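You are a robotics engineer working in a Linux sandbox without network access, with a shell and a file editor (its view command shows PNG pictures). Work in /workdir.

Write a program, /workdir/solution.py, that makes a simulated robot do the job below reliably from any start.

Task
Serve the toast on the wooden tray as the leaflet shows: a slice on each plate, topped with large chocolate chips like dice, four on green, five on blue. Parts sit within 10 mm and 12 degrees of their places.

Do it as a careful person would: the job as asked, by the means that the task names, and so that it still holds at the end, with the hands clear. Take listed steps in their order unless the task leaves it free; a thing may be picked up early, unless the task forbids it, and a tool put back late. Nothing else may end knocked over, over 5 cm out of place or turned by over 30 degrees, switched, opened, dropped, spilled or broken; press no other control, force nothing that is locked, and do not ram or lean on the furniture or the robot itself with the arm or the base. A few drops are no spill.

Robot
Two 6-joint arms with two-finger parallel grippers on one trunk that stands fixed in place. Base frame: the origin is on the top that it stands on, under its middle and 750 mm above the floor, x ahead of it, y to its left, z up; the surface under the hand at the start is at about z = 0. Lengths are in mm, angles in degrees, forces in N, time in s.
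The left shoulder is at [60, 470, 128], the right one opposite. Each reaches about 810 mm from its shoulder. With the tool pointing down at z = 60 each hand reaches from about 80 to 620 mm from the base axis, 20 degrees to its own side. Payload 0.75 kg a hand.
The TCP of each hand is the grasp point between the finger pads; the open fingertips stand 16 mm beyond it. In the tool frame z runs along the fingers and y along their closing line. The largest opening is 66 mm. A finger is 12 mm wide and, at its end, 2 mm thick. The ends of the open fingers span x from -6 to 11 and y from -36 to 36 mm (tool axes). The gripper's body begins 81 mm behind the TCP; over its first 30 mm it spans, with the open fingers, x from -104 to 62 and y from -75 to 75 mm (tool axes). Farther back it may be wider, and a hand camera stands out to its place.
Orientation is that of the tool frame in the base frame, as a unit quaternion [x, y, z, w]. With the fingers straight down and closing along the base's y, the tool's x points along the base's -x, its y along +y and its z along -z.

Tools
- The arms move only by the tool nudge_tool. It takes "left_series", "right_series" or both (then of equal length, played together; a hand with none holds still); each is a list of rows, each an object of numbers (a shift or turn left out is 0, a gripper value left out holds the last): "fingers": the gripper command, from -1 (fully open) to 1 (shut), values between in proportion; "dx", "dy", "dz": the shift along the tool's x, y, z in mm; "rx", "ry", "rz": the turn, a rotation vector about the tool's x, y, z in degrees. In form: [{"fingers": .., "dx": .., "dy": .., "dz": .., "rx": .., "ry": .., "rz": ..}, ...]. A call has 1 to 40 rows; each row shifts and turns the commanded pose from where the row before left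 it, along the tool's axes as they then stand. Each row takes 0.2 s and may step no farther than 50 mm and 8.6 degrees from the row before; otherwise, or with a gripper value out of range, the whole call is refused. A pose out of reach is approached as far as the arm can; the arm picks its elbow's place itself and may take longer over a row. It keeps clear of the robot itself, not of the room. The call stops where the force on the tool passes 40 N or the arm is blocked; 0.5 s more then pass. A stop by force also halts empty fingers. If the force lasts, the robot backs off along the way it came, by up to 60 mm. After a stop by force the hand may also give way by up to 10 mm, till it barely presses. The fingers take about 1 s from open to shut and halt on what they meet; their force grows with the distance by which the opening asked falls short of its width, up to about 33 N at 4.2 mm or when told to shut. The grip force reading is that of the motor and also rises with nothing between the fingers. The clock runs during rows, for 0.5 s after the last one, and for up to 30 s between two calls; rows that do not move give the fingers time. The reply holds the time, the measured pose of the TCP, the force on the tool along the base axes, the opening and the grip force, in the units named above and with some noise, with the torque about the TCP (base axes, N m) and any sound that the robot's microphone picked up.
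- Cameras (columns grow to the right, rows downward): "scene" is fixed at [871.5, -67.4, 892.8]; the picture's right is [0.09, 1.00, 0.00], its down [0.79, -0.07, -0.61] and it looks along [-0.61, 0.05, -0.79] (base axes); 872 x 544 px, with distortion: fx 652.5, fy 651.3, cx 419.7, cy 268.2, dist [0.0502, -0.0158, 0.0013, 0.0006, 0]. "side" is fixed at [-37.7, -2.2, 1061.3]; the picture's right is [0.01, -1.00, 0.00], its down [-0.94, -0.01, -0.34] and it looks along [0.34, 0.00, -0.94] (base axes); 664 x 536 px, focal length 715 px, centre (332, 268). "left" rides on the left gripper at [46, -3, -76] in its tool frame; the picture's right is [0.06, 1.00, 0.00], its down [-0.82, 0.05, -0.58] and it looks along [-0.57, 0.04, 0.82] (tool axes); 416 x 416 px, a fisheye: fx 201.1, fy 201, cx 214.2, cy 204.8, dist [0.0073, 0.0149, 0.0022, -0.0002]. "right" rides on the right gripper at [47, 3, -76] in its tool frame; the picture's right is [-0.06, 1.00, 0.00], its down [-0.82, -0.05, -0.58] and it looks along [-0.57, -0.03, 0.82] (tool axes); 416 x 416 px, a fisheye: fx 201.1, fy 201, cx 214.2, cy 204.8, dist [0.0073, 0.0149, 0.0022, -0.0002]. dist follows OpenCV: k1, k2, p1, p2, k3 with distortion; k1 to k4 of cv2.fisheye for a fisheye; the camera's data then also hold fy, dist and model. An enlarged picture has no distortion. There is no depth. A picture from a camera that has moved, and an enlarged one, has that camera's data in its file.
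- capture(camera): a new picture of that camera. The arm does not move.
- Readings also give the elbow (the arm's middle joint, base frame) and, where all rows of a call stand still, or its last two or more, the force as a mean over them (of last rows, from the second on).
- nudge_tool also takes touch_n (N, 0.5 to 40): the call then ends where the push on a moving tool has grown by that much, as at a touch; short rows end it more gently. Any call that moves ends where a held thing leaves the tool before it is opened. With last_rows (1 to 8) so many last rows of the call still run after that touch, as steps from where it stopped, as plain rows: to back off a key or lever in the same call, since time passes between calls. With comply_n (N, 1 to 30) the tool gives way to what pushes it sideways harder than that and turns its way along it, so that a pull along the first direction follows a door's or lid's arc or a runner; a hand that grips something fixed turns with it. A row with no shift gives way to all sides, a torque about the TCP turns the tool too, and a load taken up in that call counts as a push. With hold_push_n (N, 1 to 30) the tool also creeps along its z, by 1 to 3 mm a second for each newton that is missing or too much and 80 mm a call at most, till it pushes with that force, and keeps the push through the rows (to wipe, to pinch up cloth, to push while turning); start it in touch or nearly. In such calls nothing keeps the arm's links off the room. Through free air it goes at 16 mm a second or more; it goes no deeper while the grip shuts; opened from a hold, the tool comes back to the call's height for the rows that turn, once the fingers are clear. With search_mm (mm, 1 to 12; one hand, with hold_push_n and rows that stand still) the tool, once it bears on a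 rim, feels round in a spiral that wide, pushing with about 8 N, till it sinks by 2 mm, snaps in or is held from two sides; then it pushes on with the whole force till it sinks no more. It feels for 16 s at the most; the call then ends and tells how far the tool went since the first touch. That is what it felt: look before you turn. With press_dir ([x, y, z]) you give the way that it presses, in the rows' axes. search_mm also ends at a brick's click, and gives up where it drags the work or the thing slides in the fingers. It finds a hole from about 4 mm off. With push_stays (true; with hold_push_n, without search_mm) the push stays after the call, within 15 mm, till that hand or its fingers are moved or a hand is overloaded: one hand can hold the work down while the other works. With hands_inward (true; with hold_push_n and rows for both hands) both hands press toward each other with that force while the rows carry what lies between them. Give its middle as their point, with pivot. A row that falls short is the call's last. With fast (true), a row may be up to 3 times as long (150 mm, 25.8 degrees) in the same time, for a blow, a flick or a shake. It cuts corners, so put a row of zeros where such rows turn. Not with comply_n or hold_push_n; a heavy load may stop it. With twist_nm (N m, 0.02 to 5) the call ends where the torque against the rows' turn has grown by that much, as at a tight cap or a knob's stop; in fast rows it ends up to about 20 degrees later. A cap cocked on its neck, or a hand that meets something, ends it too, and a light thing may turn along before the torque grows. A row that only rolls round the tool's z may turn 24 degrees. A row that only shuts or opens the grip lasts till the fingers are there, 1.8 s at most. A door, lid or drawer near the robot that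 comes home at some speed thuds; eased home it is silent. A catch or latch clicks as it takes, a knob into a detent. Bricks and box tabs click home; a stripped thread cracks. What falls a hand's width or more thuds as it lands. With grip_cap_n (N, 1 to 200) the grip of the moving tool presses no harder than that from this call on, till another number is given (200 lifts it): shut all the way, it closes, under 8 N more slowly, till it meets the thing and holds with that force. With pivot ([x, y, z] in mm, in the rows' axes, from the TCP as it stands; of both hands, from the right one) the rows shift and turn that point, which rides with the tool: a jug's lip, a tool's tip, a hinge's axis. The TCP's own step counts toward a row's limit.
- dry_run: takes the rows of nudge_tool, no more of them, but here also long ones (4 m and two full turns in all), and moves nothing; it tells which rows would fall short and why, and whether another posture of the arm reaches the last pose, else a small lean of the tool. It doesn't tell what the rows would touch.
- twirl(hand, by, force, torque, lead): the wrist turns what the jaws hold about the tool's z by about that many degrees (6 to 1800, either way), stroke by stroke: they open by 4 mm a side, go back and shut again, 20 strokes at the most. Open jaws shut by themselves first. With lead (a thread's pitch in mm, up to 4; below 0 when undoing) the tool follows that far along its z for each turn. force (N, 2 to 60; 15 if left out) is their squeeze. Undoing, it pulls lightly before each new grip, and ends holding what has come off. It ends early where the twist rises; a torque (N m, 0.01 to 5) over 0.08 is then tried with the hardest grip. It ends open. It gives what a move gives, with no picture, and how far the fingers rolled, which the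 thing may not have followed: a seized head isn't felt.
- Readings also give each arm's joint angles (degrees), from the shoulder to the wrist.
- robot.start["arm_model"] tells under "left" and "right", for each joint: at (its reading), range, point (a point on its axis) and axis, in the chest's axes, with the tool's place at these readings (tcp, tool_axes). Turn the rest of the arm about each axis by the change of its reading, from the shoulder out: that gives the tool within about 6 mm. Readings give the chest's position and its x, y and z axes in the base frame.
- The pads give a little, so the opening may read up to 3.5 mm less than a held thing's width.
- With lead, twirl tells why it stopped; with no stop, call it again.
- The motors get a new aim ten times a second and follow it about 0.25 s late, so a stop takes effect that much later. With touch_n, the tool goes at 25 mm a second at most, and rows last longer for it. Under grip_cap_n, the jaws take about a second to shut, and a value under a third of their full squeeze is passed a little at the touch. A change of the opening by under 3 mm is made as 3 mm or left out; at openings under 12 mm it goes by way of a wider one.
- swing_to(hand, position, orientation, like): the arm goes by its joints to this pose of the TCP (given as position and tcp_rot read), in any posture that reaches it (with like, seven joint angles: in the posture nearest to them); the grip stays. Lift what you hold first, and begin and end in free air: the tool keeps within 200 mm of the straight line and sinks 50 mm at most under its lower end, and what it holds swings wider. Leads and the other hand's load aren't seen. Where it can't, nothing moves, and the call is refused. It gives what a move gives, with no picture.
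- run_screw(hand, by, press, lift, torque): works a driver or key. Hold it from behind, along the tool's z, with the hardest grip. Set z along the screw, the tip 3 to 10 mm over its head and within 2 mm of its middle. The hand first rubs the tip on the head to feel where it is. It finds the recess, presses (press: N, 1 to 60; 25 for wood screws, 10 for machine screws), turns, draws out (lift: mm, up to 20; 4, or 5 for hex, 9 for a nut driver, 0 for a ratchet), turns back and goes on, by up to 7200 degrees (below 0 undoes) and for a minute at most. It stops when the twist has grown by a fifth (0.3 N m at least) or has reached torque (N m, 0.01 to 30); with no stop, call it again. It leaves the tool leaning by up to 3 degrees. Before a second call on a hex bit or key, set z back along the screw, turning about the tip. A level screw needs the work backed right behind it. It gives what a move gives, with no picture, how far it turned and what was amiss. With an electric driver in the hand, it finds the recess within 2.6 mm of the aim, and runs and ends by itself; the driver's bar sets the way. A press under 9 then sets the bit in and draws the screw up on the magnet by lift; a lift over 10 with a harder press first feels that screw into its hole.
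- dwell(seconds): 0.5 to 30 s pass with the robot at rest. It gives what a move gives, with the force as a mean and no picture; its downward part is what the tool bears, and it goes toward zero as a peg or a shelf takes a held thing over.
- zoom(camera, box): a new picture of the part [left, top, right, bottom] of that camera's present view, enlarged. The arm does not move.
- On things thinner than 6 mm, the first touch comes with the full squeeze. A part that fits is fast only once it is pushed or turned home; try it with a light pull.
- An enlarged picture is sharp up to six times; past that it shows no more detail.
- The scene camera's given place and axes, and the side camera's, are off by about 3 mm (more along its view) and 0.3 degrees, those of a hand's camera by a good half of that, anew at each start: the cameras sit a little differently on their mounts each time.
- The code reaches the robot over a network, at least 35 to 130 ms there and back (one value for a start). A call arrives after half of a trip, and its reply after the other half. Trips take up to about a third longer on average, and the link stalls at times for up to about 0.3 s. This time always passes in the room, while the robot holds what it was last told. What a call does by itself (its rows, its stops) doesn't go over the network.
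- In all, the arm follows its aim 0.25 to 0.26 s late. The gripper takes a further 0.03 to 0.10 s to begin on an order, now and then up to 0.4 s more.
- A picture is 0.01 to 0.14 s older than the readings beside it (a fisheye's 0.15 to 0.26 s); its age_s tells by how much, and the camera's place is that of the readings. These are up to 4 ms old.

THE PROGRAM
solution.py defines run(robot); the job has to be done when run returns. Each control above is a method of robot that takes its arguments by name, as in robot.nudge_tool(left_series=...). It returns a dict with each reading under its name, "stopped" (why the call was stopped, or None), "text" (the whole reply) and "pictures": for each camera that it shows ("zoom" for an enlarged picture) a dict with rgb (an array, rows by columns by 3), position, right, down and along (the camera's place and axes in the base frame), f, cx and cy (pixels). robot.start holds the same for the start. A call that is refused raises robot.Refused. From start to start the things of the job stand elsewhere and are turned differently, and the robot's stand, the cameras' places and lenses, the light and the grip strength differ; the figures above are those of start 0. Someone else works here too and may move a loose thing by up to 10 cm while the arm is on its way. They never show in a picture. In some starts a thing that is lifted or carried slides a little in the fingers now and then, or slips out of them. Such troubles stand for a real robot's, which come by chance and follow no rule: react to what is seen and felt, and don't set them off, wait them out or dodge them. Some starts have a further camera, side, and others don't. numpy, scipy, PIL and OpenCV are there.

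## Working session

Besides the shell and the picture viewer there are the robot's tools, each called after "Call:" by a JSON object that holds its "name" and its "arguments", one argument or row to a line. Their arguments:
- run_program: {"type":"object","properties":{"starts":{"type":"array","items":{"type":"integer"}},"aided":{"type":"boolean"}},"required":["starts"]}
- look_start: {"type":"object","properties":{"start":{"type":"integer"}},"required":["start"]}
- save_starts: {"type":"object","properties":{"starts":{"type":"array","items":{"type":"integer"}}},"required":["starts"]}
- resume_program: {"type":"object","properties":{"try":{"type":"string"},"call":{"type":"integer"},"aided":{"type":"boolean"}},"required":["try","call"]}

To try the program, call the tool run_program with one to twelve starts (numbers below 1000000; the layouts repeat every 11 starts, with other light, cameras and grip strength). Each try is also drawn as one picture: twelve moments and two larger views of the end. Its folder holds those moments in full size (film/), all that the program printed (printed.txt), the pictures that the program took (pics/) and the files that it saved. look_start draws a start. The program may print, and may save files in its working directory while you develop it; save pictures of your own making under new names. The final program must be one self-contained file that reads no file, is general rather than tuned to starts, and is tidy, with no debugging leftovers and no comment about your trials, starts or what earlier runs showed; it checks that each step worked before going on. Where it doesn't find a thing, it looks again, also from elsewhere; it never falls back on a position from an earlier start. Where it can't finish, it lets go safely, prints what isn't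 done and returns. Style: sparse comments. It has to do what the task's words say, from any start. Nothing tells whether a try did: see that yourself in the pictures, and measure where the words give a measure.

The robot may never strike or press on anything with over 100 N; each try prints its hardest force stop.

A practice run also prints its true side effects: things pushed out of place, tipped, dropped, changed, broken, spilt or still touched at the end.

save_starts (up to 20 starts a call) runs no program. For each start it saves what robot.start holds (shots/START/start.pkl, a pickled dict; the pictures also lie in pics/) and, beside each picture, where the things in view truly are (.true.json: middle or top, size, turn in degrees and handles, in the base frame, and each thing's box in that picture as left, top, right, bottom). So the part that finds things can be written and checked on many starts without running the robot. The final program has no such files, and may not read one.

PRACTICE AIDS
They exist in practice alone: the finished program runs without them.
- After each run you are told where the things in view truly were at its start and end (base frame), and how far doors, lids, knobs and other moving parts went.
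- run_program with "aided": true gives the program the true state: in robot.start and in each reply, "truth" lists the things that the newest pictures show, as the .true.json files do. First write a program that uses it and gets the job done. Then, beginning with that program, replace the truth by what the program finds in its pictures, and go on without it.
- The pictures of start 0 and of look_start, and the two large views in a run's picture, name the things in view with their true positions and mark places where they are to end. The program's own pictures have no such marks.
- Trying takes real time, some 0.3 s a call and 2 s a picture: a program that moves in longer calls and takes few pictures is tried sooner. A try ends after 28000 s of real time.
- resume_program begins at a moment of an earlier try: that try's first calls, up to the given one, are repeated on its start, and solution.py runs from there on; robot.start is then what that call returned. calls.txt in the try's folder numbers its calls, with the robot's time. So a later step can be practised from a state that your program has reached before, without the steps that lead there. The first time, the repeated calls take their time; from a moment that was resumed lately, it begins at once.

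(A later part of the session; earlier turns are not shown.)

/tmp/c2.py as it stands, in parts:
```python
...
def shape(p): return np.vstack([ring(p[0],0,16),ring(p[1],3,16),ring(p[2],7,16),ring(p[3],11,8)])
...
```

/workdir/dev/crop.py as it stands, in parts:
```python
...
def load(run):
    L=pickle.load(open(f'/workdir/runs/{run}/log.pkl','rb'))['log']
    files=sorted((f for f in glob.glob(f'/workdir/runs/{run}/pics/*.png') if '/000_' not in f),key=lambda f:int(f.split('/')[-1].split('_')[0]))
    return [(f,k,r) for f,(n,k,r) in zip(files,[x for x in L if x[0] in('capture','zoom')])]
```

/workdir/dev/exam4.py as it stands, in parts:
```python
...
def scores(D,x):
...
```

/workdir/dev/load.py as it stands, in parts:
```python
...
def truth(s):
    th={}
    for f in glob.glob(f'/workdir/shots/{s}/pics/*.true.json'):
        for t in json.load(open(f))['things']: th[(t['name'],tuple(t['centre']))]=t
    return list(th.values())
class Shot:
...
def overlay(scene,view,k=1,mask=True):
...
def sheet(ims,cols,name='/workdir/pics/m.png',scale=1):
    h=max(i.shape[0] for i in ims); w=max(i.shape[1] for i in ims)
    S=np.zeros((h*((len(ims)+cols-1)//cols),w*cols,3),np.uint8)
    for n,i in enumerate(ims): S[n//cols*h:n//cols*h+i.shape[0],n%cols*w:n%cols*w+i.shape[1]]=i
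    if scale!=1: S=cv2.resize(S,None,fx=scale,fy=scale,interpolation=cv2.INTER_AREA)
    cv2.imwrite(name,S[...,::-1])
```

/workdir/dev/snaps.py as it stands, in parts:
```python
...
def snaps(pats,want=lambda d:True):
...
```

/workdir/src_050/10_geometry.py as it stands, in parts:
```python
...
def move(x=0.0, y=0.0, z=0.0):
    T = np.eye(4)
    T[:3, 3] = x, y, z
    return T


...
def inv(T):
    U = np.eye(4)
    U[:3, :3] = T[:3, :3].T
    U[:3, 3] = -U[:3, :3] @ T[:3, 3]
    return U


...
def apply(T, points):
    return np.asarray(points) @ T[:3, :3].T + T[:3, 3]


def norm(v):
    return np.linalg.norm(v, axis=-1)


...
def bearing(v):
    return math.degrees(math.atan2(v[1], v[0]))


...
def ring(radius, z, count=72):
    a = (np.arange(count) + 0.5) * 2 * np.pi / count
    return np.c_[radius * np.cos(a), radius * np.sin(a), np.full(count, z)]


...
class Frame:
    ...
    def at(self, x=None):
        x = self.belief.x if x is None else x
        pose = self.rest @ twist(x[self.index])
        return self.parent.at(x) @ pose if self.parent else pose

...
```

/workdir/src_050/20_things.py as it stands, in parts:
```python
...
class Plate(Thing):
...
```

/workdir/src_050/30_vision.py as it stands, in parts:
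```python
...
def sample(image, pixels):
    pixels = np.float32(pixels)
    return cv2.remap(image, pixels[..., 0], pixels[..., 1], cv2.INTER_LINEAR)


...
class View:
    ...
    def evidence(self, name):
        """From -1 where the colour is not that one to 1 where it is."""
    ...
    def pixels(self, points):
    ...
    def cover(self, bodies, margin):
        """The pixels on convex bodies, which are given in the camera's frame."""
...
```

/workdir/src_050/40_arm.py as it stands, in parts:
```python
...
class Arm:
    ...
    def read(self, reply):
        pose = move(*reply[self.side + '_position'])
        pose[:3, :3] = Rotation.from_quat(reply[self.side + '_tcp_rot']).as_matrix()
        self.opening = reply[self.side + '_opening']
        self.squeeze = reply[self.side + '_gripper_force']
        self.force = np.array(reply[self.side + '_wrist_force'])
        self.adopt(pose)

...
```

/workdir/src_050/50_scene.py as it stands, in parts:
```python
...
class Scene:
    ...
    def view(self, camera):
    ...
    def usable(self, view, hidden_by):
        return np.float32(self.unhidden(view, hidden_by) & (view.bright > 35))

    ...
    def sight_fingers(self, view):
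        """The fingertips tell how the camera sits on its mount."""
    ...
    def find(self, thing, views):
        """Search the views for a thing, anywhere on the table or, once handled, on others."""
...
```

View /workdir/pics/m.png

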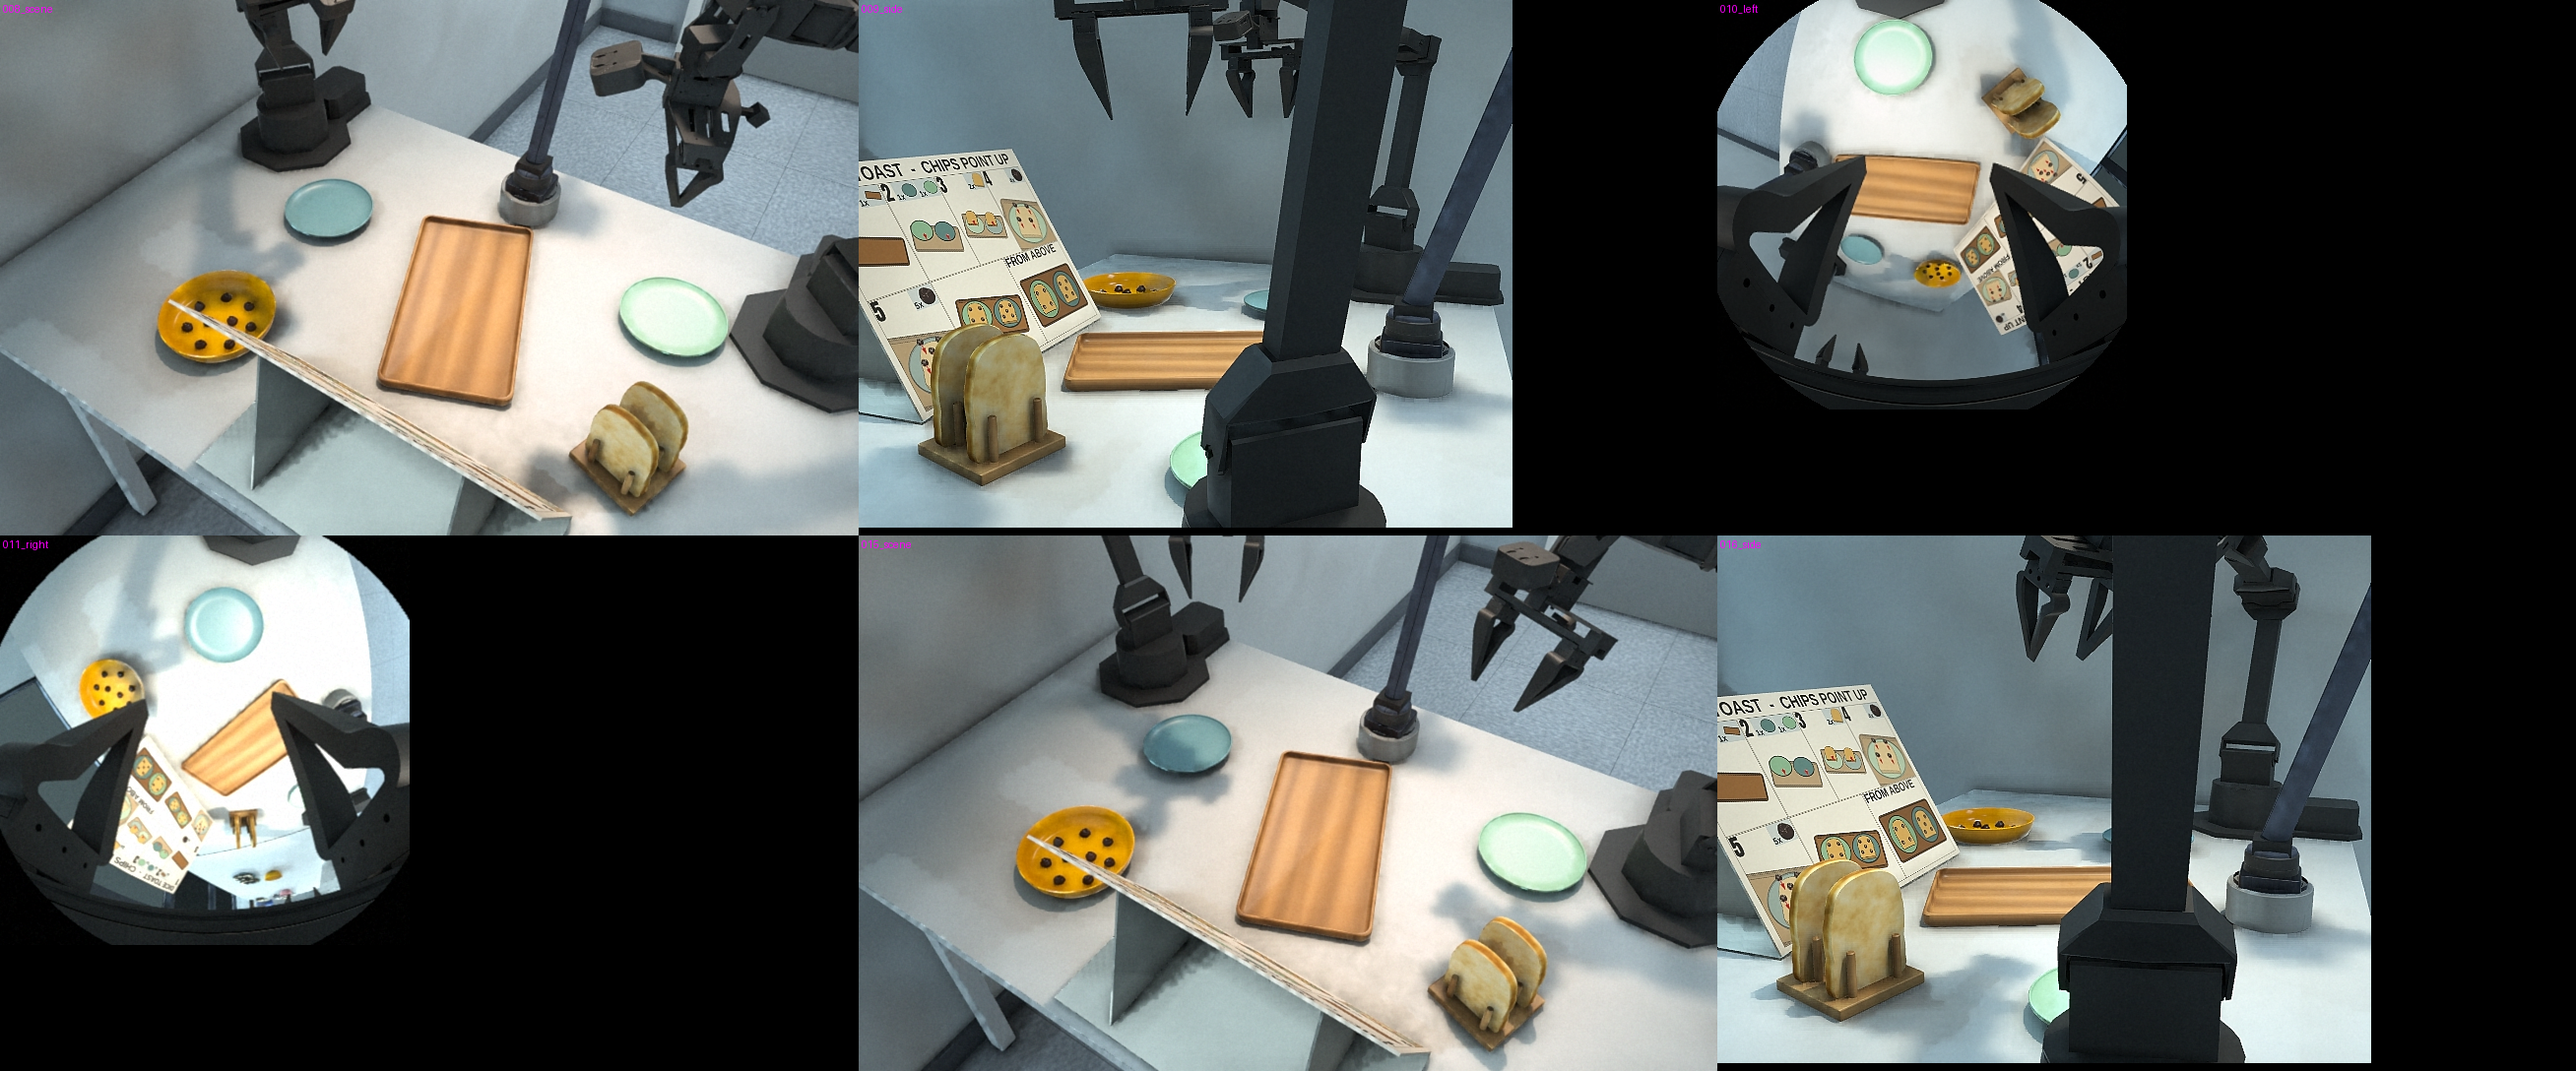

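```bash
cd /workdir && cat dev/replay.py; cat > /tmp/x1.py <<'E'
_s=search
def search(thing,*a,**k):
    r=_s(thing,*a,**k); print('  search',thing.name,r[0][:3,3],round(float(r[1]),2)); return r
_m=Scene.measure
def _mm(s,view,thing,usable=None):
    r=_m(s,view,thing,usable)
    if 'plate' in thing.name: print('    measure',view.camera.name,thing.name,r,thing.at()[:3,3],np.round(np.array(view.camera.white)*100))
    return r
Scene.measure=_mm
E
timeout 500 python3 dev/replay.py 050_start55 7,8,9,10 /tmp/x1.py 2>&1 | head -70
```

```text
"""python3 dev/replay.py RUN [x-file] : re-run the program on a run's recorded replies"""
exec(open('/workdir/dev/load.py').read())
class Replay:
    replay=True
    class Refused(Exception): pass
    def __init__(s,d):
        L=pickle.load(open(f'{d}/log.pkl','rb')); s.start=L['start']; s.log=L['log']; s.i=0
        s.files=sorted((f for f in glob.glob(f'{d}/pics/*.png') if '/000_' not in f),key=lambda f:int(f.split('/')[-1].split('_')[0])); k=0
        for name,kw,r in s.log:
            if isinstance(r,dict) and r['pictures']: r['file']=s.files[k] if k<len(s.files) else None; k+=1; r['pic']=k
    def __getattr__(s,name):
        def call(**kw):
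            pic=name in('capture','zoom')
            if pic:
                while s.i<len(s.log) and s.log[s.i][0] not in('capture','zoom'):
                    if isinstance(s.log[s.i][2],dict):
                        for a in JOB[0].arms: a.read(s.log[s.i][2])
                    s.i+=1
            if s.i>=len(s.log): raise SystemExit('log ends')
            n,k,r=s.log[s.i]
            if not pic and n in('capture','zoom'): return dict(s.lastmove,stopped=None)
            s.i+=1
            if isinstance(r,tuple): raise s.Refused(*r)
            if pic:
                if k['camera']!=kw['camera']: raise SystemExit(f'diverged at {s.i}')
                r=dict(r,pictures={c:dict(p,rgb=cv2.imread(r['file'])[...,::-1]) for c,p in r['pictures'].items()})
            else: s.lastmove=r
            return r
        return call
JOB=[]; IMS={}
_i=Scene.__init__
def _init(s,r): JOB.append(s); _i(s,r)
Scene.__init__=_init
_v=Scene.view; _last=[]
def flush(s):
    for n,v in _last:
        if not WANT or n in WANT: im=overlay(s,v); cv2.putText(im,str(n),(4,16),0,.55,(255,255,0),2); IMS[n]=im
    _last.clear()
def _view(s,c):
    v=_v(s,c); _last.append((s.robot.n,v)); return v
Scene.view=_view
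_s=Arm.send
def _send(a,*p,**k): flush(JOB[0]); return _s(a,*p,**k)
Arm.send=_send
def parse(a): return [n for p in a.split(',') for n in (range(int(p.split('-')[0]),int(p.split('-')[-1])+1))]
if __name__=='__main__':
    WANT=parse(sys.argv[2])
    for f in sys.argv[3:]+['/workdir/dev/hooks.py']: exec(compile(open(f).read(),f,'exec'))
    try: run(Replay('/workdir/runs/'+sys.argv[1]))
    except SystemExit as e: print(e)
    flush(JOB[0]); ims=[cv2.resize(i,(416,260),interpolation=cv2.INTER_AREA) if i.shape[1]>416 and any(j.shape[1]==416 for j in IMS.values()) and len(IMS)>4 else i for i in IMS.values()]
    if ims: sheet(ims,4 if max(i.shape[1] for i in ims)==416 else 2)
CRASH TypeError("search() missing 3 required positional arguments: 'usable', 'near', and 'reach'") ['tour:47', 'station:41', 'go:34', 'follow:183', '_send:43']
calls 3 pics 2 time 1.7
```

```bash
cd /workdir && sed -i 's/_s=search/_se=search/; s/r=_s(/r=_se(/' /tmp/x1.py; timeout 500 python3 dev/replay.py 050_start55 7,8,9,10 /tmp/x1.py 2>&1 | head -50
```

```text
  search tray [255.  25.   0.] 0.78
  search tray [373.1  72.6  -0. ] 0.8
  search dish [ 480. -265.    0.] 0.83
  search dish [ 480. -265.    0.] 0.72
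  search dish [ 480.5 -269.8    0. ] 0.81
  search dish [ 485.2 -265.1   -0. ] 0.61
  search green plate [ 200. -280.    0.] 0.41
  search blue plate [ 200. -280.    0.] 0.41
  search dish [ 479.9 -267.3   -0.1] 0.72
  search tray [377.   90.3   0.1] 0.8
  search dish [ 479.9 -272.    -0.1] 0.86
  search green plate [ 200. -280.    0.] 0.96
    measure scene green plate True [ 198.8 -278.5    0.1] [ 2. -4.]
    measure side green plate None [ 198.8 -278.5    0.1] [ 5. -9.]
    measure left green plate True [ 199.  -278.3    0.1] [3. 2.]
    measure right green plate True [ 199.5 -278.3    0.3] [ 5. -6.]
  search blue plate [675. 435.   0.] 0.24
  search leaflet [465.  75.   0.] 0.9
  search rack [375. 320.   0.] 0.91
  search rack [360.7 328.7  -0. ] 0.71
    measure scene green plate True [ 199.5 -279.1    0.3] [ 2. -4.]
  search tray [358.   39.3  -0.2] 0.65
  search green plate [ 224.6 -274.1    0.3] -0.06
    measure side green plate False [ 199.6 -279.1    0.3] [ 5. -9.]
  search rack [356.9 333.7   0.2] 0.71
    measure left green plate None [ 200.  -279.2    0.3] [3. 2.]
    measure right green plate True [ 199.2 -279.4    0.1] [ 5. -6.]
  search blue plate [675. 285.   0.] 0.16
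    measure scene green plate True [ 199.2 -279.3    0.1] [ 2. -4.]
  search tray [378.1  44.5  -0.2] 0.53
  search green plate [ 109.2 -384.3    0.1] -0.59
    measure side green plate False [ 199.2 -279.3    0.1] [ 5. -9.]
  search rack [357.  333.8   0.3] 0.71
    measure left green plate True [ 199.3 -279.4    0.1] [3. 2.]
    measure right green plate True [ 199.  -279.     0.1] [ 5. -6.]
  search blue plate [125. 290.   0.] 0.18
  search dish [ 475.8 -268.2   -0.1] 0.67
    measure scene green plate True [ 198.8 -278.8    0.1] [ 2. -4.]
  search tray [377.8  44.8  -0.2] 0.55
  search green plate [ 168.9 -153.9    0.1] -0.58
    measure side green plate False [ 198.9 -278.9    0.1] [ 5. -9.]
  search rack [357.1 334.1   0.3] 0.71
    measure left green plate True [ 198.8 -278.9    0.1] [3. 2.]
    measure right green plate None [ 198.8 -279.1    0.2] [ 5. -6.]
  search blue plate [675. 475.   0.] 0.09
Stopped: not found: blue plate
Not done: green plate on the tray, blue plate on the tray, slice on the green plate, slice on the blue plate, chip 1 on green, chip 2 on green, chip 3 on green, chip 4 on green, chip 1 on blue, chip 2 on blue, chip 3 on blue, chip 4 on blue, chip 5 on blue
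calls 42 pics 22 time 69.7
```

```bash
cd /workdir && cat dev/t1.py; cat > /tmp/a.py <<'E'
exec(open('/workdir/dev/snaps.py').read())
ims=[]
for j,v,d in snaps('050_start55',lambda d:d['n'] in(7,8,9,10)):
    for c in ((122,290),(201,-276)):
        px=v.pixels(apply(inv(v.camera.at())@move(*c),Plate.marks))[None]
        u=sample(j.usable(v,[]),px)[0]>.99
        if u.any(): print(d['cam'],c,u.mean().round(2),[ (100*np.percentile(sample(m,px)[0][u],[10,50,90])).round() for m in (v.green,v.warm,v.glaze,v.evidence('glaze'))],np.median(sample(v.bright,px)[0][u]))
    e=v.evidence('glaze')*j.usable(v,[]); ims.append(np.uint8(np.dstack([127+127*e]*3)))
sheet(ims,4,scale=.5)
E
python3 /tmp/a.py
```

```text
exec(open('/workdir/dev/load.py').read())
ims=[]
for s in map(int,sys.argv[1:]):
    t0=time.time(); sc=Scene(Shot(s)); views=[sc.view(c) for c in sc.fixed+[a.camera for a in sc.arms]]
    [sc.sight_fingers(v) for v in views if v.camera.parent]
    tr=truth(s); out=[]
    for th,key in ((sc.tray,'tray'),(sc.dish,'dish'),(sc.plates['green'],'plate'),(sc.plates['blue'],'plate'),(sc.leaflet,'leaflet'),(sc.rack,'stand')):
        ok=sc.find(th,views if key!='leaflet' else [v for v in views if v.camera.at()[0,3]<450]); T=th.at()
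        c=[t for t in tr if key in t['name'] or key=='stand' and t['name'].startswith('wooden') and 'tray' not in t['name']]
        if not c: out.append(f'{key}:{int(ok)} ?{T[:2,3]}'); continue
        t=min(c,key=lambda t:norm(T[:2,3]-t['centre'][:2]))
        dy=(bearing(T[:,0])-t['yaw']+45)%90-45
        out.append(f"{key}:{int(ok)}{T[:2,3]-t['centre'][:2]}"+('' if th.symmetric else f'{dy:.1f}'))
    print(s,' '.join(out),f'{time.time()-t0:.1f}s')
    ims+=[overlay(sc,v) for v in views if v.camera.parent]
sheet(ims[:12],4)
scene (122, 290) 1.0 [array([ 4.,  7., 15.]), array([2., 3., 4.]), array([-0.,  4., 13.]), array([-100.,  -33.,  100.])] 250.8027
scene (201, -276) 1.0 [array([ 8., 10., 12.]), array([-17., -10.,  -7.]), array([10., 13., 16.]), array([100., 100., 100.])] 148.56174
side (122, 290) 0.19 [array([ 1., 13., 17.]), array([-2.,  3.,  4.]), array([-0., 10., 13.]), array([-100.,  100.,  100.])] 238.65492
side (201, -276) 0.08 [array([ 2.,  8., 10.]), array([-15., -11.,  -4.]), array([ 3., 10., 14.]), array([-47., 100., 100.])] 114.28758
left (201, -276) 1.0 [array([ 9., 12., 12.]), array([-26., -20., -17.]), array([13., 17., 19.]), array([100., 100., 100.])] 154.62164
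right (122, 290) 0.54 [array([ 6., 10., 14.]), array([1., 2., 4.]), array([ 4.,  7., 11.]), array([-23.,  60., 100.])] 253.92043
right (201, -276) 0.44 [array([ 6., 10., 11.]), array([-18., -14.,  -7.]), array([ 8., 14., 16.]), array([ 71., 100., 100.])] 143.20781
```

View /workdir/pics/m.png

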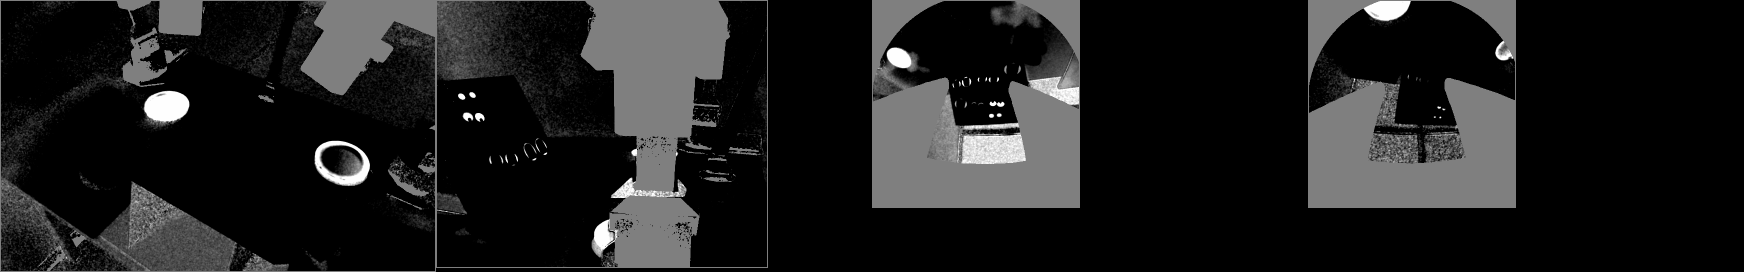

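Call:
{"name": "save_starts", "arguments": {
  "starts": [100,101,102,103,104,105,106,107,108,109,110,111,112,113,114,115,116,117,118,119]
}}

```text
shots/100: start.pkl, pics/000_scene.true.json, pics/000_right.true.json, pics/000_left.true.json, pics/000_side.true.json
shots/101: start.pkl, pics/000_scene.true.json, pics/000_right.true.json, pics/000_left.true.json, pics/000_side.true.json
shots/102: start.pkl, pics/000_scene.true.json, pics/000_right.true.json, pics/000_left.true.json, pics/000_side.true.json
shots/103: start.pkl, pics/000_scene.true.json, pics/000_right.true.json, pics/000_left.true.json, pics/000_side.true.json
shots/104: start.pkl, pics/000_scene.true.json, pics/000_right.true.json, pics/000_left.true.json, pics/000_side.true.json
shots/105: start.pkl, pics/000_scene.true.json, pics/000_right.true.json, pics/000_left.true.json, pics/000_side.true.json
shots/106: start.pkl, pics/000_scene.true.json, pics/000_right.true.json, pics/000_left.true.json, pics/000_side.true.json
shots/107: start.pkl, pics/000_scene.true.json, pics/000_right.true.json, pics/000_left.true.json, pics/000_side.true.json
shots/108: start.pkl, pics/000_scene.true.json, pics/000_right.true.json, pics/000_left.true.json, pics/000_side.true.json
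shots/109: start.pkl, pics/000_scene.true.json, pics/000_right.true.json, pics/000_left.true.json, pics/000_side.true.json
shots/110: start.pkl, pics/000_scene.true.json, pics/000_right.true.json, pics/000_left.true.json, pics/000_side.true.json
shots/111: start.pkl, pics/000_scene.true.json, pics/000_right.true.json, pics/000_left.true.json, pics/000_side.true.json
shots/112: start.pkl, pics/000_scene.true.json, pics/000_right.true.json, pics/000_left.true.json, pics/000_side.true.json
shots/113: start.pkl, pics/000_scene.true.json, pics/000_right.true.json, pics/000_left.true.json, pics/000_side.true.json
shots/114: start.pkl, pics/000_scene.true.json, pics/000_right.true.json, pics/000_left.true.json, pics/000_side.true.json
shots/115: start.pkl, pics/000_scene.true.json, pics/000_right.true.json, pics/000_left.true.json, pics/000_side.true.json
shots/116: start.pkl, pics/000_scene.true.json, pics/000_right.true.json, pics/000_left.true.json, pics/000_side.true.json
shots/117: start.pkl, pics/000_scene.true.json, pics/000_right.true.json, pics/000_left.true.json, pics/000_side.true.json
shots/118: start.pkl, pics/000_scene.true.json, pics/000_right.true.json, pics/000_left.true.json, pics/000_side.true.json
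shots/119: start.pkl, pics/000_scene.true.json, pics/000_right.true.json, pics/000_left.true.json, pics/000_side.true.json
```

Call:
{"name": "save_starts", "arguments": {
  "starts": [120,121,122,123,124,125,126,127,128,129,130,131,132,133,134,135,136,137,138,139]
}}

```text
shots/120: start.pkl, pics/000_scene.true.json, pics/000_right.true.json, pics/000_left.true.json, pics/000_side.true.json
shots/121: start.pkl, pics/000_scene.true.json, pics/000_right.true.json, pics/000_left.true.json, pics/000_side.true.json
shots/122: start.pkl, pics/000_scene.true.json, pics/000_right.true.json, pics/000_left.true.json, pics/000_side.true.json
shots/123: start.pkl, pics/000_scene.true.json, pics/000_right.true.json, pics/000_left.true.json, pics/000_side.true.json
shots/124: start.pkl, pics/000_scene.true.json, pics/000_right.true.json, pics/000_left.true.json, pics/000_side.true.json
shots/125: start.pkl, pics/000_scene.true.json, pics/000_right.true.json, pics/000_left.true.json, pics/000_side.true.json
shots/126: start.pkl, pics/000_scene.true.json, pics/000_right.true.json, pics/000_left.true.json, pics/000_side.true.json
shots/127: start.pkl, pics/000_scene.true.json, pics/000_right.true.json, pics/000_left.true.json, pics/000_side.true.json
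shots/128: start.pkl, pics/000_scene.true.json, pics/000_right.true.json, pics/000_left.true.json, pics/000_side.true.json
shots/129: start.pkl, pics/000_scene.true.json, pics/000_right.true.json, pics/000_left.true.json, pics/000_side.true.json
shots/130: start.pkl, pics/000_scene.true.json, pics/000_right.true.json, pics/000_left.true.json, pics/000_side.true.json
shots/131: start.pkl, pics/000_scene.true.json, pics/000_right.true.json, pics/000_left.true.json, pics/000_side.true.json
shots/132: start.pkl, pics/000_scene.true.json, pics/000_right.true.json, pics/000_left.true.json, pics/000_side.true.json
shots/133: start.pkl, pics/000_scene.true.json, pics/000_right.true.json, pics/000_left.true.json, pics/000_side.true.json
shots/134: start.pkl, pics/000_scene.true.json, pics/000_right.true.json, pics/000_left.true.json, pics/000_side.true.json
shots/135: start.pkl, pics/000_scene.true.json, pics/000_right.true.json, pics/000_left.true.json, pics/000_side.true.json
shots/136: start.pkl, pics/000_scene.true.json, pics/000_right.true.json, pics/000_left.true.json, pics/000_side.true.json
shots/137: start.pkl, pics/000_scene.true.json, pics/000_right.true.json, pics/000_left.true.json, pics/000_side.true.json
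shots/138: start.pkl, pics/000_scene.true.json, pics/000_right.true.json, pics/000_left.true.json, pics/000_side.true.json
shots/139: start.pkl, pics/000_scene.true.json, pics/000_right.true.json, pics/000_left.true.json, pics/000_side.true.json
```

Call:
{"name": "save_starts", "arguments": {
  "starts": [140,141,142,143,144,145,146,147,148,149,150,151,152,153,154,155,156,157,158,159]
}}

```text
shots/140: start.pkl, pics/000_scene.true.json, pics/000_right.true.json, pics/000_left.true.json, pics/000_side.true.json
shots/141: start.pkl, pics/000_scene.true.json, pics/000_right.true.json, pics/000_left.true.json, pics/000_side.true.json
shots/142: start.pkl, pics/000_scene.true.json, pics/000_right.true.json, pics/000_left.true.json, pics/000_side.true.json
shots/143: start.pkl, pics/000_scene.true.json, pics/000_right.true.json, pics/000_left.true.json, pics/000_side.true.json
shots/144: start.pkl, pics/000_scene.true.json, pics/000_right.true.json, pics/000_left.true.json, pics/000_side.true.json
shots/145: start.pkl, pics/000_scene.true.json, pics/000_right.true.json, pics/000_left.true.json, pics/000_side.true.json
shots/146: start.pkl, pics/000_scene.true.json, pics/000_right.true.json, pics/000_left.true.json, pics/000_side.true.json
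shots/147: start.pkl, pics/000_scene.true.json, pics/000_right.true.json, pics/000_left.true.json, pics/000_side.true.json
shots/148: start.pkl, pics/000_scene.true.json, pics/000_right.true.json, pics/000_left.true.json, pics/000_side.true.json
shots/149: start.pkl, pics/000_scene.true.json, pics/000_right.true.json, pics/000_left.true.json, pics/000_side.true.json
shots/150: start.pkl, pics/000_scene.true.json, pics/000_right.true.json, pics/000_left.true.json, pics/000_side.true.json
shots/151: start.pkl, pics/000_scene.true.json, pics/000_right.true.json, pics/000_left.true.json, pics/000_side.true.json
shots/152: start.pkl, pics/000_scene.true.json, pics/000_right.true.json, pics/000_left.true.json, pics/000_side.true.json
shots/153: start.pkl, pics/000_scene.true.json, pics/000_right.true.json, pics/000_left.true.json, pics/000_side.true.json
shots/154: start.pkl, pics/000_scene.true.json, pics/000_right.true.json, pics/000_left.true.json, pics/000_side.true.json
shots/155: start.pkl, pics/000_scene.true.json, pics/000_right.true.json, pics/000_left.true.json, pics/000_side.true.json
shots/156: start.pkl, pics/000_scene.true.json, pics/000_right.true.json, pics/000_left.true.json, pics/000_side.true.json
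shots/157: start.pkl, pics/000_scene.true.json, pics/000_right.true.json, pics/000_left.true.json, pics/000_side.true.json
shots/158: start.pkl, pics/000_scene.true.json, pics/000_right.true.json, pics/000_left.true.json, pics/000_side.true.json
shots/159: start.pkl, pics/000_scene.true.json, pics/000_right.true.json, pics/000_left.true.json, pics/000_side.true.json
```

Call:
{"name": "save_starts", "arguments": {
  "starts": [160,161,162,163,164,165,166,167,168,169,170,171,172,173,174,175,176,177,178,179]
}}

```text
shots/160: start.pkl, pics/000_scene.true.json, pics/000_right.true.json, pics/000_left.true.json, pics/000_side.true.json
shots/161: start.pkl, pics/000_scene.true.json, pics/000_right.true.json, pics/000_left.true.json, pics/000_side.true.json
shots/162: start.pkl, pics/000_scene.true.json, pics/000_right.true.json, pics/000_left.true.json, pics/000_side.true.json
shots/163: start.pkl, pics/000_scene.true.json, pics/000_right.true.json, pics/000_left.true.json, pics/000_side.true.json
shots/164: start.pkl, pics/000_scene.true.json, pics/000_right.true.json, pics/000_left.true.json, pics/000_side.true.json
shots/165: start.pkl, pics/000_scene.true.json, pics/000_right.true.json, pics/000_left.true.json, pics/000_side.true.json
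shots/166: start.pkl, pics/000_scene.true.json, pics/000_right.true.json, pics/000_left.true.json, pics/000_side.true.json
shots/167: start.pkl, pics/000_scene.true.json, pics/000_right.true.json, pics/000_left.true.json, pics/000_side.true.json
shots/168: start.pkl, pics/000_scene.true.json, pics/000_right.true.json, pics/000_left.true.json, pics/000_side.true.json
shots/169: start.pkl, pics/000_scene.true.json, pics/000_right.true.json, pics/000_left.true.json, pics/000_side.true.json
shots/170: start.pkl, pics/000_scene.true.json, pics/000_right.true.json, pics/000_left.true.json, pics/000_side.true.json
shots/171: start.pkl, pics/000_scene.true.json, pics/000_right.true.json, pics/000_left.true.json, pics/000_side.true.json
shots/172: start.pkl, pics/000_scene.true.json, pics/000_right.true.json, pics/000_left.true.json, pics/000_side.true.json
shots/173: start.pkl, pics/000_scene.true.json, pics/000_right.true.json, pics/000_left.true.json, pics/000_side.true.json
shots/174: start.pkl, pics/000_scene.true.json, pics/000_right.true.json, pics/000_left.true.json, pics/000_side.true.json
shots/175: start.pkl, pics/000_scene.true.json, pics/000_right.true.json, pics/000_left.true.json, pics/000_side.true.json
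shots/176: start.pkl, pics/000_scene.true.json, pics/000_right.true.json, pics/000_left.true.json, pics/000_side.true.json
shots/177: start.pkl, pics/000_scene.true.json, pics/000_right.true.json, pics/000_left.true.json, pics/000_side.true.json
shots/178: start.pkl, pics/000_scene.true.json, pics/000_right.true.json, pics/000_left.true.json, pics/000_side.true.json
shots/179: start.pkl, pics/000_scene.true.json, pics/000_right.true.json, pics/000_left.true.json, pics/000_side.true.json
```

Call:
{"name": "save_starts", "arguments": {
  "starts": [180,181,182,183,184,185,186,187,188,189,190,191,192,193,194,195,196,197,198,199]
}}

```text
shots/180: start.pkl, pics/000_scene.true.json, pics/000_right.true.json, pics/000_left.true.json, pics/000_side.true.json
shots/181: start.pkl, pics/000_scene.true.json, pics/000_right.true.json, pics/000_left.true.json, pics/000_side.true.json
shots/182: start.pkl, pics/000_scene.true.json, pics/000_right.true.json, pics/000_left.true.json, pics/000_side.true.json
shots/183: start.pkl, pics/000_scene.true.json, pics/000_right.true.json, pics/000_left.true.json, pics/000_side.true.json
shots/184: start.pkl, pics/000_scene.true.json, pics/000_right.true.json, pics/000_left.true.json, pics/000_side.true.json
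shots/185: start.pkl, pics/000_scene.true.json, pics/000_right.true.json, pics/000_left.true.json, pics/000_side.true.json
shots/186: start.pkl, pics/000_scene.true.json, pics/000_right.true.json, pics/000_left.true.json, pics/000_side.true.json
shots/187: start.pkl, pics/000_scene.true.json, pics/000_right.true.json, pics/000_left.true.json, pics/000_side.true.json
shots/188: start.pkl, pics/000_scene.true.json, pics/000_right.true.json, pics/000_left.true.json, pics/000_side.true.json
shots/189: start.pkl, pics/000_scene.true.json, pics/000_right.true.json, pics/000_left.true.json, pics/000_side.true.json
shots/190: start.pkl, pics/000_scene.true.json, pics/000_right.true.json, pics/000_left.true.json, pics/000_side.true.json
shots/191: start.pkl, pics/000_scene.true.json, pics/000_right.true.json, pics/000_left.true.json, pics/000_side.true.json
shots/192: start.pkl, pics/000_scene.true.json, pics/000_right.true.json, pics/000_left.true.json, pics/000_side.true.json
shots/193: start.pkl, pics/000_scene.true.json, pics/000_right.true.json, pics/000_left.true.json, pics/000_side.true.json
shots/194: start.pkl, pics/000_scene.true.json, pics/000_right.true.json, pics/000_left.true.json, pics/000_side.true.json
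shots/195: start.pkl, pics/000_scene.true.json, pics/000_right.true.json, pics/000_left.true.json, pics/000_side.true.json
shots/196: start.pkl, pics/000_scene.true.json, pics/000_right.true.json, pics/000_left.true.json, pics/000_side.true.json
shots/197: start.pkl, pics/000_scene.true.json, pics/000_right.true.json, pics/000_left.true.json, pics/000_side.true.json
shots/198: start.pkl, pics/000_scene.true.json, pics/000_right.true.json, pics/000_left.true.json, pics/000_side.true.json
shots/199: start.pkl, pics/000_scene.true.json, pics/000_right.true.json, pics/000_left.true.json, pics/000_side.true.json
```

```bash
cd /workdir; cat > dev/t2.py <<'E'
"""python3 dev/t2.py a-b : finder test on saved starts; prints anomalies"""
import os; os.environ['OMP_NUM_THREADS']=os.environ['OPENBLAS_NUM_THREADS']='1'
exec(open('/workdir/dev/load.py').read()); cv2.setNumThreads(0)
import multiprocessing as mp
LAY={}
for s in list(range(20))+list(range(100,200)):
    for t in truth(s): LAY.setdefault(s%11,{})[t['name']]=t
_se=search; SC=[]
def search(thing,views,usable,near,reach,*a):
    r=_se(thing,views,usable,near,reach,*a)
    if np.size(reach)>1: SC.append(r)
    return r
def one(s):
    sc=Scene(Shot(s)); cams=[c for c in sc.fixed if c.name!=os.environ.get('SKIP')]+[a.camera for a in sc.arms]; views=[sc.view(c) for c in cams]
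    [sc.sight_fingers(v) for v in views if v.camera.parent]
    tr=truth(s); out=[]; scores={}
    for th,key in ((sc.tray,'tray'),(sc.dish,'dish'),(sc.plates['green'],'plate'),(sc.plates['blue'],'plate'),(sc.leaflet,'leaflet'),(sc.rack,'stand')):
        ok=sc.find(th,views); T=th.at() if ok else SC[-1][0]; score=SC[-1][1]
        c=[t for t in tr if key in t['name']]
        if not c: continue
        t=min(c,key=lambda t:norm(T[:2,3]-t['centre'][:2])); d=apply(T,(97*(key=='leaflet'),0,0))[:2]-t['centre'][:2]
        dy=0 if th.symmetric else (bearing(T[:,0])-t['yaw']+45)%90-45
        scores[key]=min(score,scores.get(key,9))
        if key=='plate' and ok: scores[t['name']]=np.median(th.hues)
        if not ok or norm(d)>(35 if key=='leaflet' else 10) or abs(dy)>6 or score<.55: out.append(f"{t['name']}:{int(ok)} s{score:.2f} {d.round()} {dy:.0f}")
    return s,out,scores
if __name__=='__main__':
    S=[n for p in sys.argv[1].split(',') for n in range(int(p.split('-')[0]),int(p.split('-')[-1])+1)]
    with mp.Pool(2) as p: R=p.map(one,S)
    for s,out,_ in R:
        if out: print(s,' | '.join(out))
    for k in ('tray','dish','plate','leaflet','stand','green plate','blue plate'): print(k,100*np.percentile([r[2][k] for r in R if k in r[2]],[0,5,25,50,95,100]))
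E
time timeout 570 python3 dev/t2.py 100-199
```

```text
100 leaflet:1 s0.83 [-13.   8.] 8
107 green plate:0 s0.37 [2. 2.] 0
108 blue plate:0 s0.81 [ 3. -1.] 0
109 green plate:0 s0.42 [ 2. -1.] 0
112 green plate:0 s0.30 [ 3. -1.] 0
114 wooden tray:1 s0.52 [-1.  6.] -0
124 wooden toast stand:0 s0.29 [-6. -4.] -10
128 green plate:1 s0.49 [1. 2.] 0
129 wooden tray:1 s0.58 [  2. -10.] -0 | blue plate:0 s0.40 [  7. -11.] 0
130 wooden tray:0 s0.38 [ -2. -24.] 2
132 wooden tray:0 s0.28 [-5. -2.] -2 | green plate:1 s0.49 [4. 2.] 0 | blue plate:0 s0.05 [-1.  1.] 0
138 green plate:0 s0.40 [ 2. -7.] 0 | wooden toast stand:0 s0.79 [ 8. -7.] -26
140 green plate:0 s0.14 [-3.  7.] 0
141 green plate:0 s0.26 [-2.  5.] 0
143 blue plate:0 s-0.00 [274.  11.] 0
144 green plate:0 s0.19 [-8.  0.] 0
149 green plate:0 s0.41 [-8.  8.] 0
155 leaflet:1 s0.84 [-8. -2.] 8
165 blue plate:1 s0.53 [4. 1.] 0
167 green plate:1 s0.49 [ 3. -1.] 0 | blue plate:0 s0.23 [ 0. -3.] 0
168 wooden tray:1 s0.55 [-0. -8.] 0 | green plate:0 s0.18 [2. 9.] 0 | wooden toast stand:0 s0.83 [-16.   1.] -40
173 blue plate:0 s0.00 [ 6. -1.] 0
174 blue plate:1 s0.55 [ -1. -11.] 0
178 green plate:0 s0.29 [-2.  4.] 0
179 wooden toast stand:0 s0.99 [-1.  1.] 2
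182 green plate:0 s0.41 [ 7. -2.] 0
183 wooden toast stand:0 s0.57 [ 2. -5.] -18
187 green plate:0 s0.05 [13.  0.] 0
188 leaflet:1 s0.84 [-8.  3.] 8
189 green plate:1 s0.47 [-0. -3.] 0
tray [27.6 61.1 76.3 84.9 94.8 97.2]
dish [63.9 69.5 81.3 87.9 93.4 94.3]
plate [-0.  17.4 56.8 75.5 97.  98.2]
leaflet [57.9 69.9 80.1 84.1 92.6 93.4]
stand [29.1 69.7 87.5 94.9 99.5 99.7]
green plate [ 5.6  7.7 10.  11.6 14.8 16.1]
blue plate [-6.4 -4.7 -2.5 -1.3  1.7  5.8]
real	1m58.029s
user	3m40.754s
sys	0m1.897s
```

```bash
cd /workdir && cat > /tmp/v.py <<'E'
exec(open('/workdir/dev/load.py').read())
rows=[]
for s in map(int,sys.argv[1].split(',')):
    P=Shot(s).start['pictures']; ims=[]
    for c in ('scene','side','left','right'):
        im=P[c]['rgb']; im=cv2.resize(im,(int(im.shape[1]*230/im.shape[0]),230),interpolation=cv2.INTER_AREA); ims.append(im)
    r=np.ascontiguousarray(np.hstack(ims)); cv2.putText(r,str(s),(4,18),0,.6,(255,0,0),2); rows.append(r)
sheet(rows,2,scale=.85)
E
python3 /tmp/v.py 132,143,187,173,140,168,124,130,179,108
```

```text
(no output)
```

View /workdir/pics/m.png

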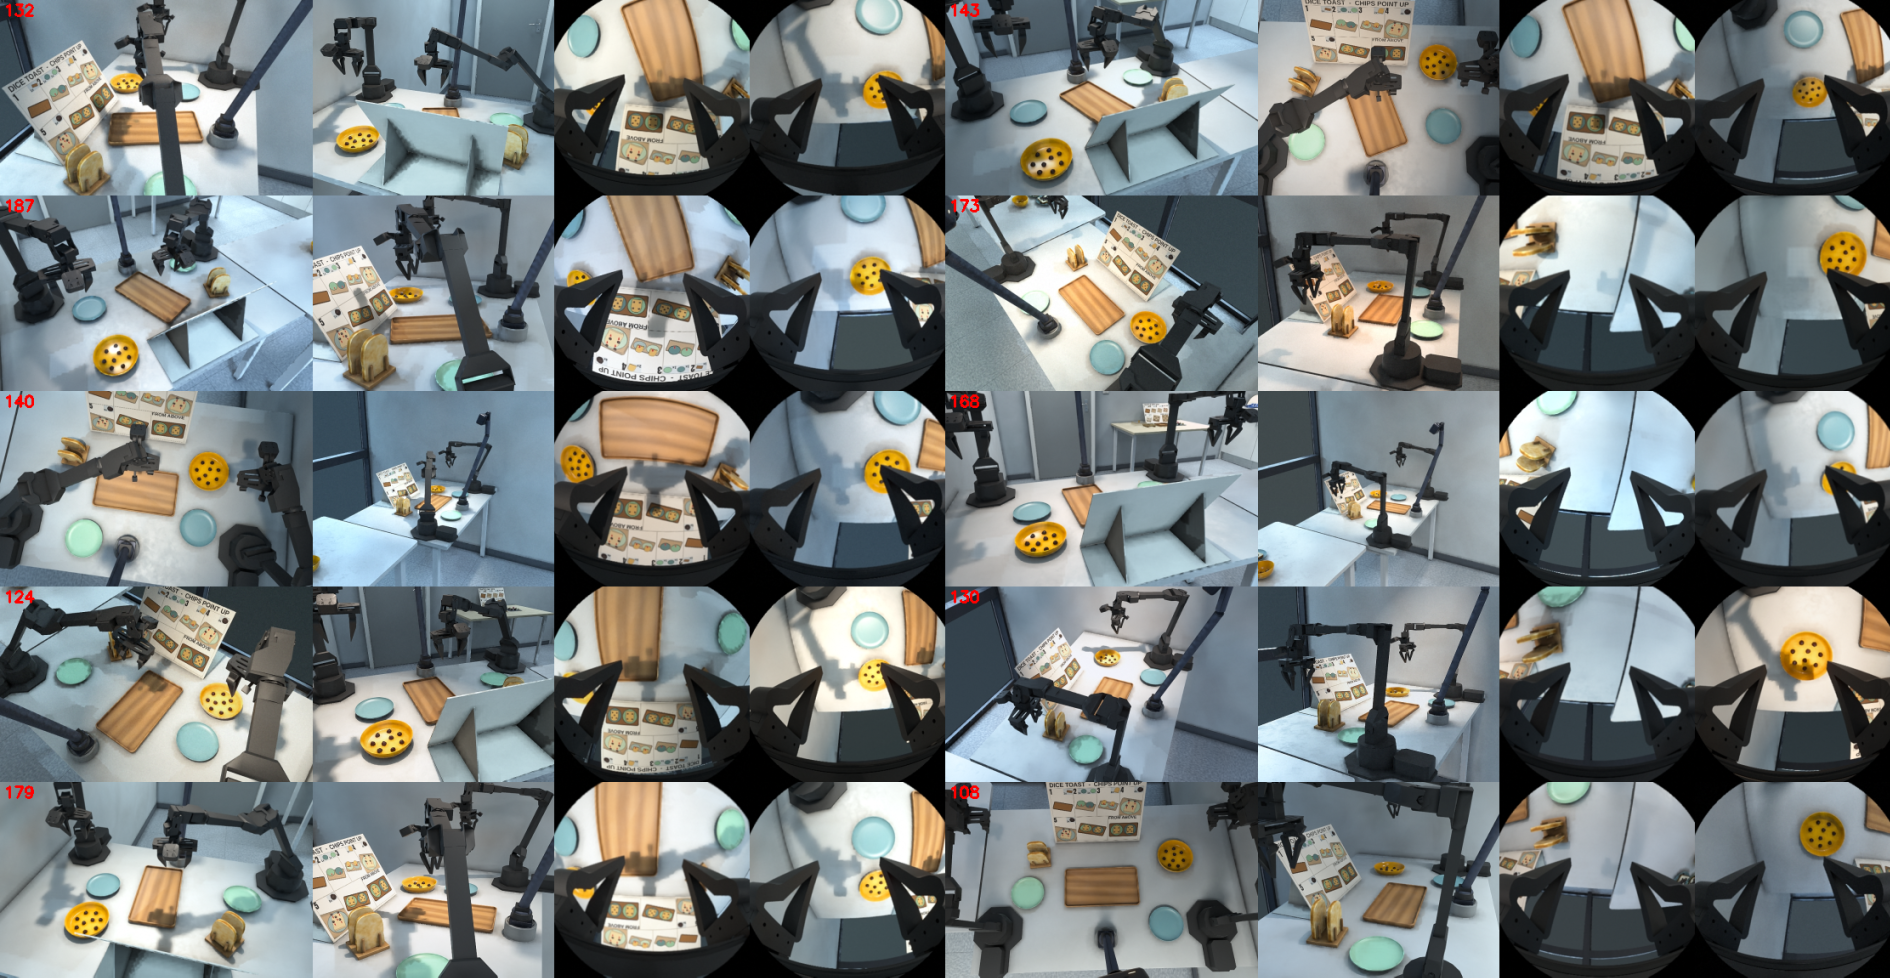

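```bash
cd /workdir && cat dev/ed.py; cat > /tmp/f.py <<'E'
exec(open('/workdir/dev/load.py').read())
ims=[]
B=[np.vstack([ring(100,0,8),ring(100,12,8)])+[60,y,0] for y in(-470,470)]+[np.vstack([ring(68,0,8),ring(60,150,8)])+[60,y,0] for y in(-470,470)]
B+=[np.vstack([ring(50,0,8),ring(50,45,8),ring(30,100,8)])]
for s,c in((173,'scene'),(173,'side'),(130,'side'),(179,'side'),(132,'scene'),(143,'scene')):
    sc=Scene(Shot(s)); cam=[k for k in sc.fixed if k.name==c][0]; v=sc.view(cam); im=overlay(sc,v)
    into=inv(cam.at()); m=v.cover([apply(into,b) for b in B],0); im[(m>0)&(cv2.erode(m,np.ones((3,3)))==0)]=(255,0,0)
    for z in range(100,800,50):
        for x in(0,-100,-200,-300):
            u=v.pixels(apply(into,[(x,0,z)]))[0]; cv2.circle(im,tuple(map(int,u)),2 if z%100==0 else 1,(255,255,0),-1)
    ims.append(im)
sheet(ims,3,scale=.7)
E
python3 /tmp/f.py
```

```text
def sub(f,a,b):
    f=[g for g in __import__('glob').glob('/workdir/src/*.py') if f in g][0] if '/' not in f else f
    s=open(f).read(); assert s.count(a)==1,(f,s.count(a),a); open(f,'w').write(s.replace(a,b))
def between(f,a,b,new):
    f=[g for g in __import__('glob').glob('/workdir/src/*.py') if f in g][0]; s=open(f).read()
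    assert s.count(a)==1,(s.count(a),a)
    i=s.index(a); j=s.index(b,i) if b else len(s); open(f,'w').write(s[:i]+new+s[j:])
```

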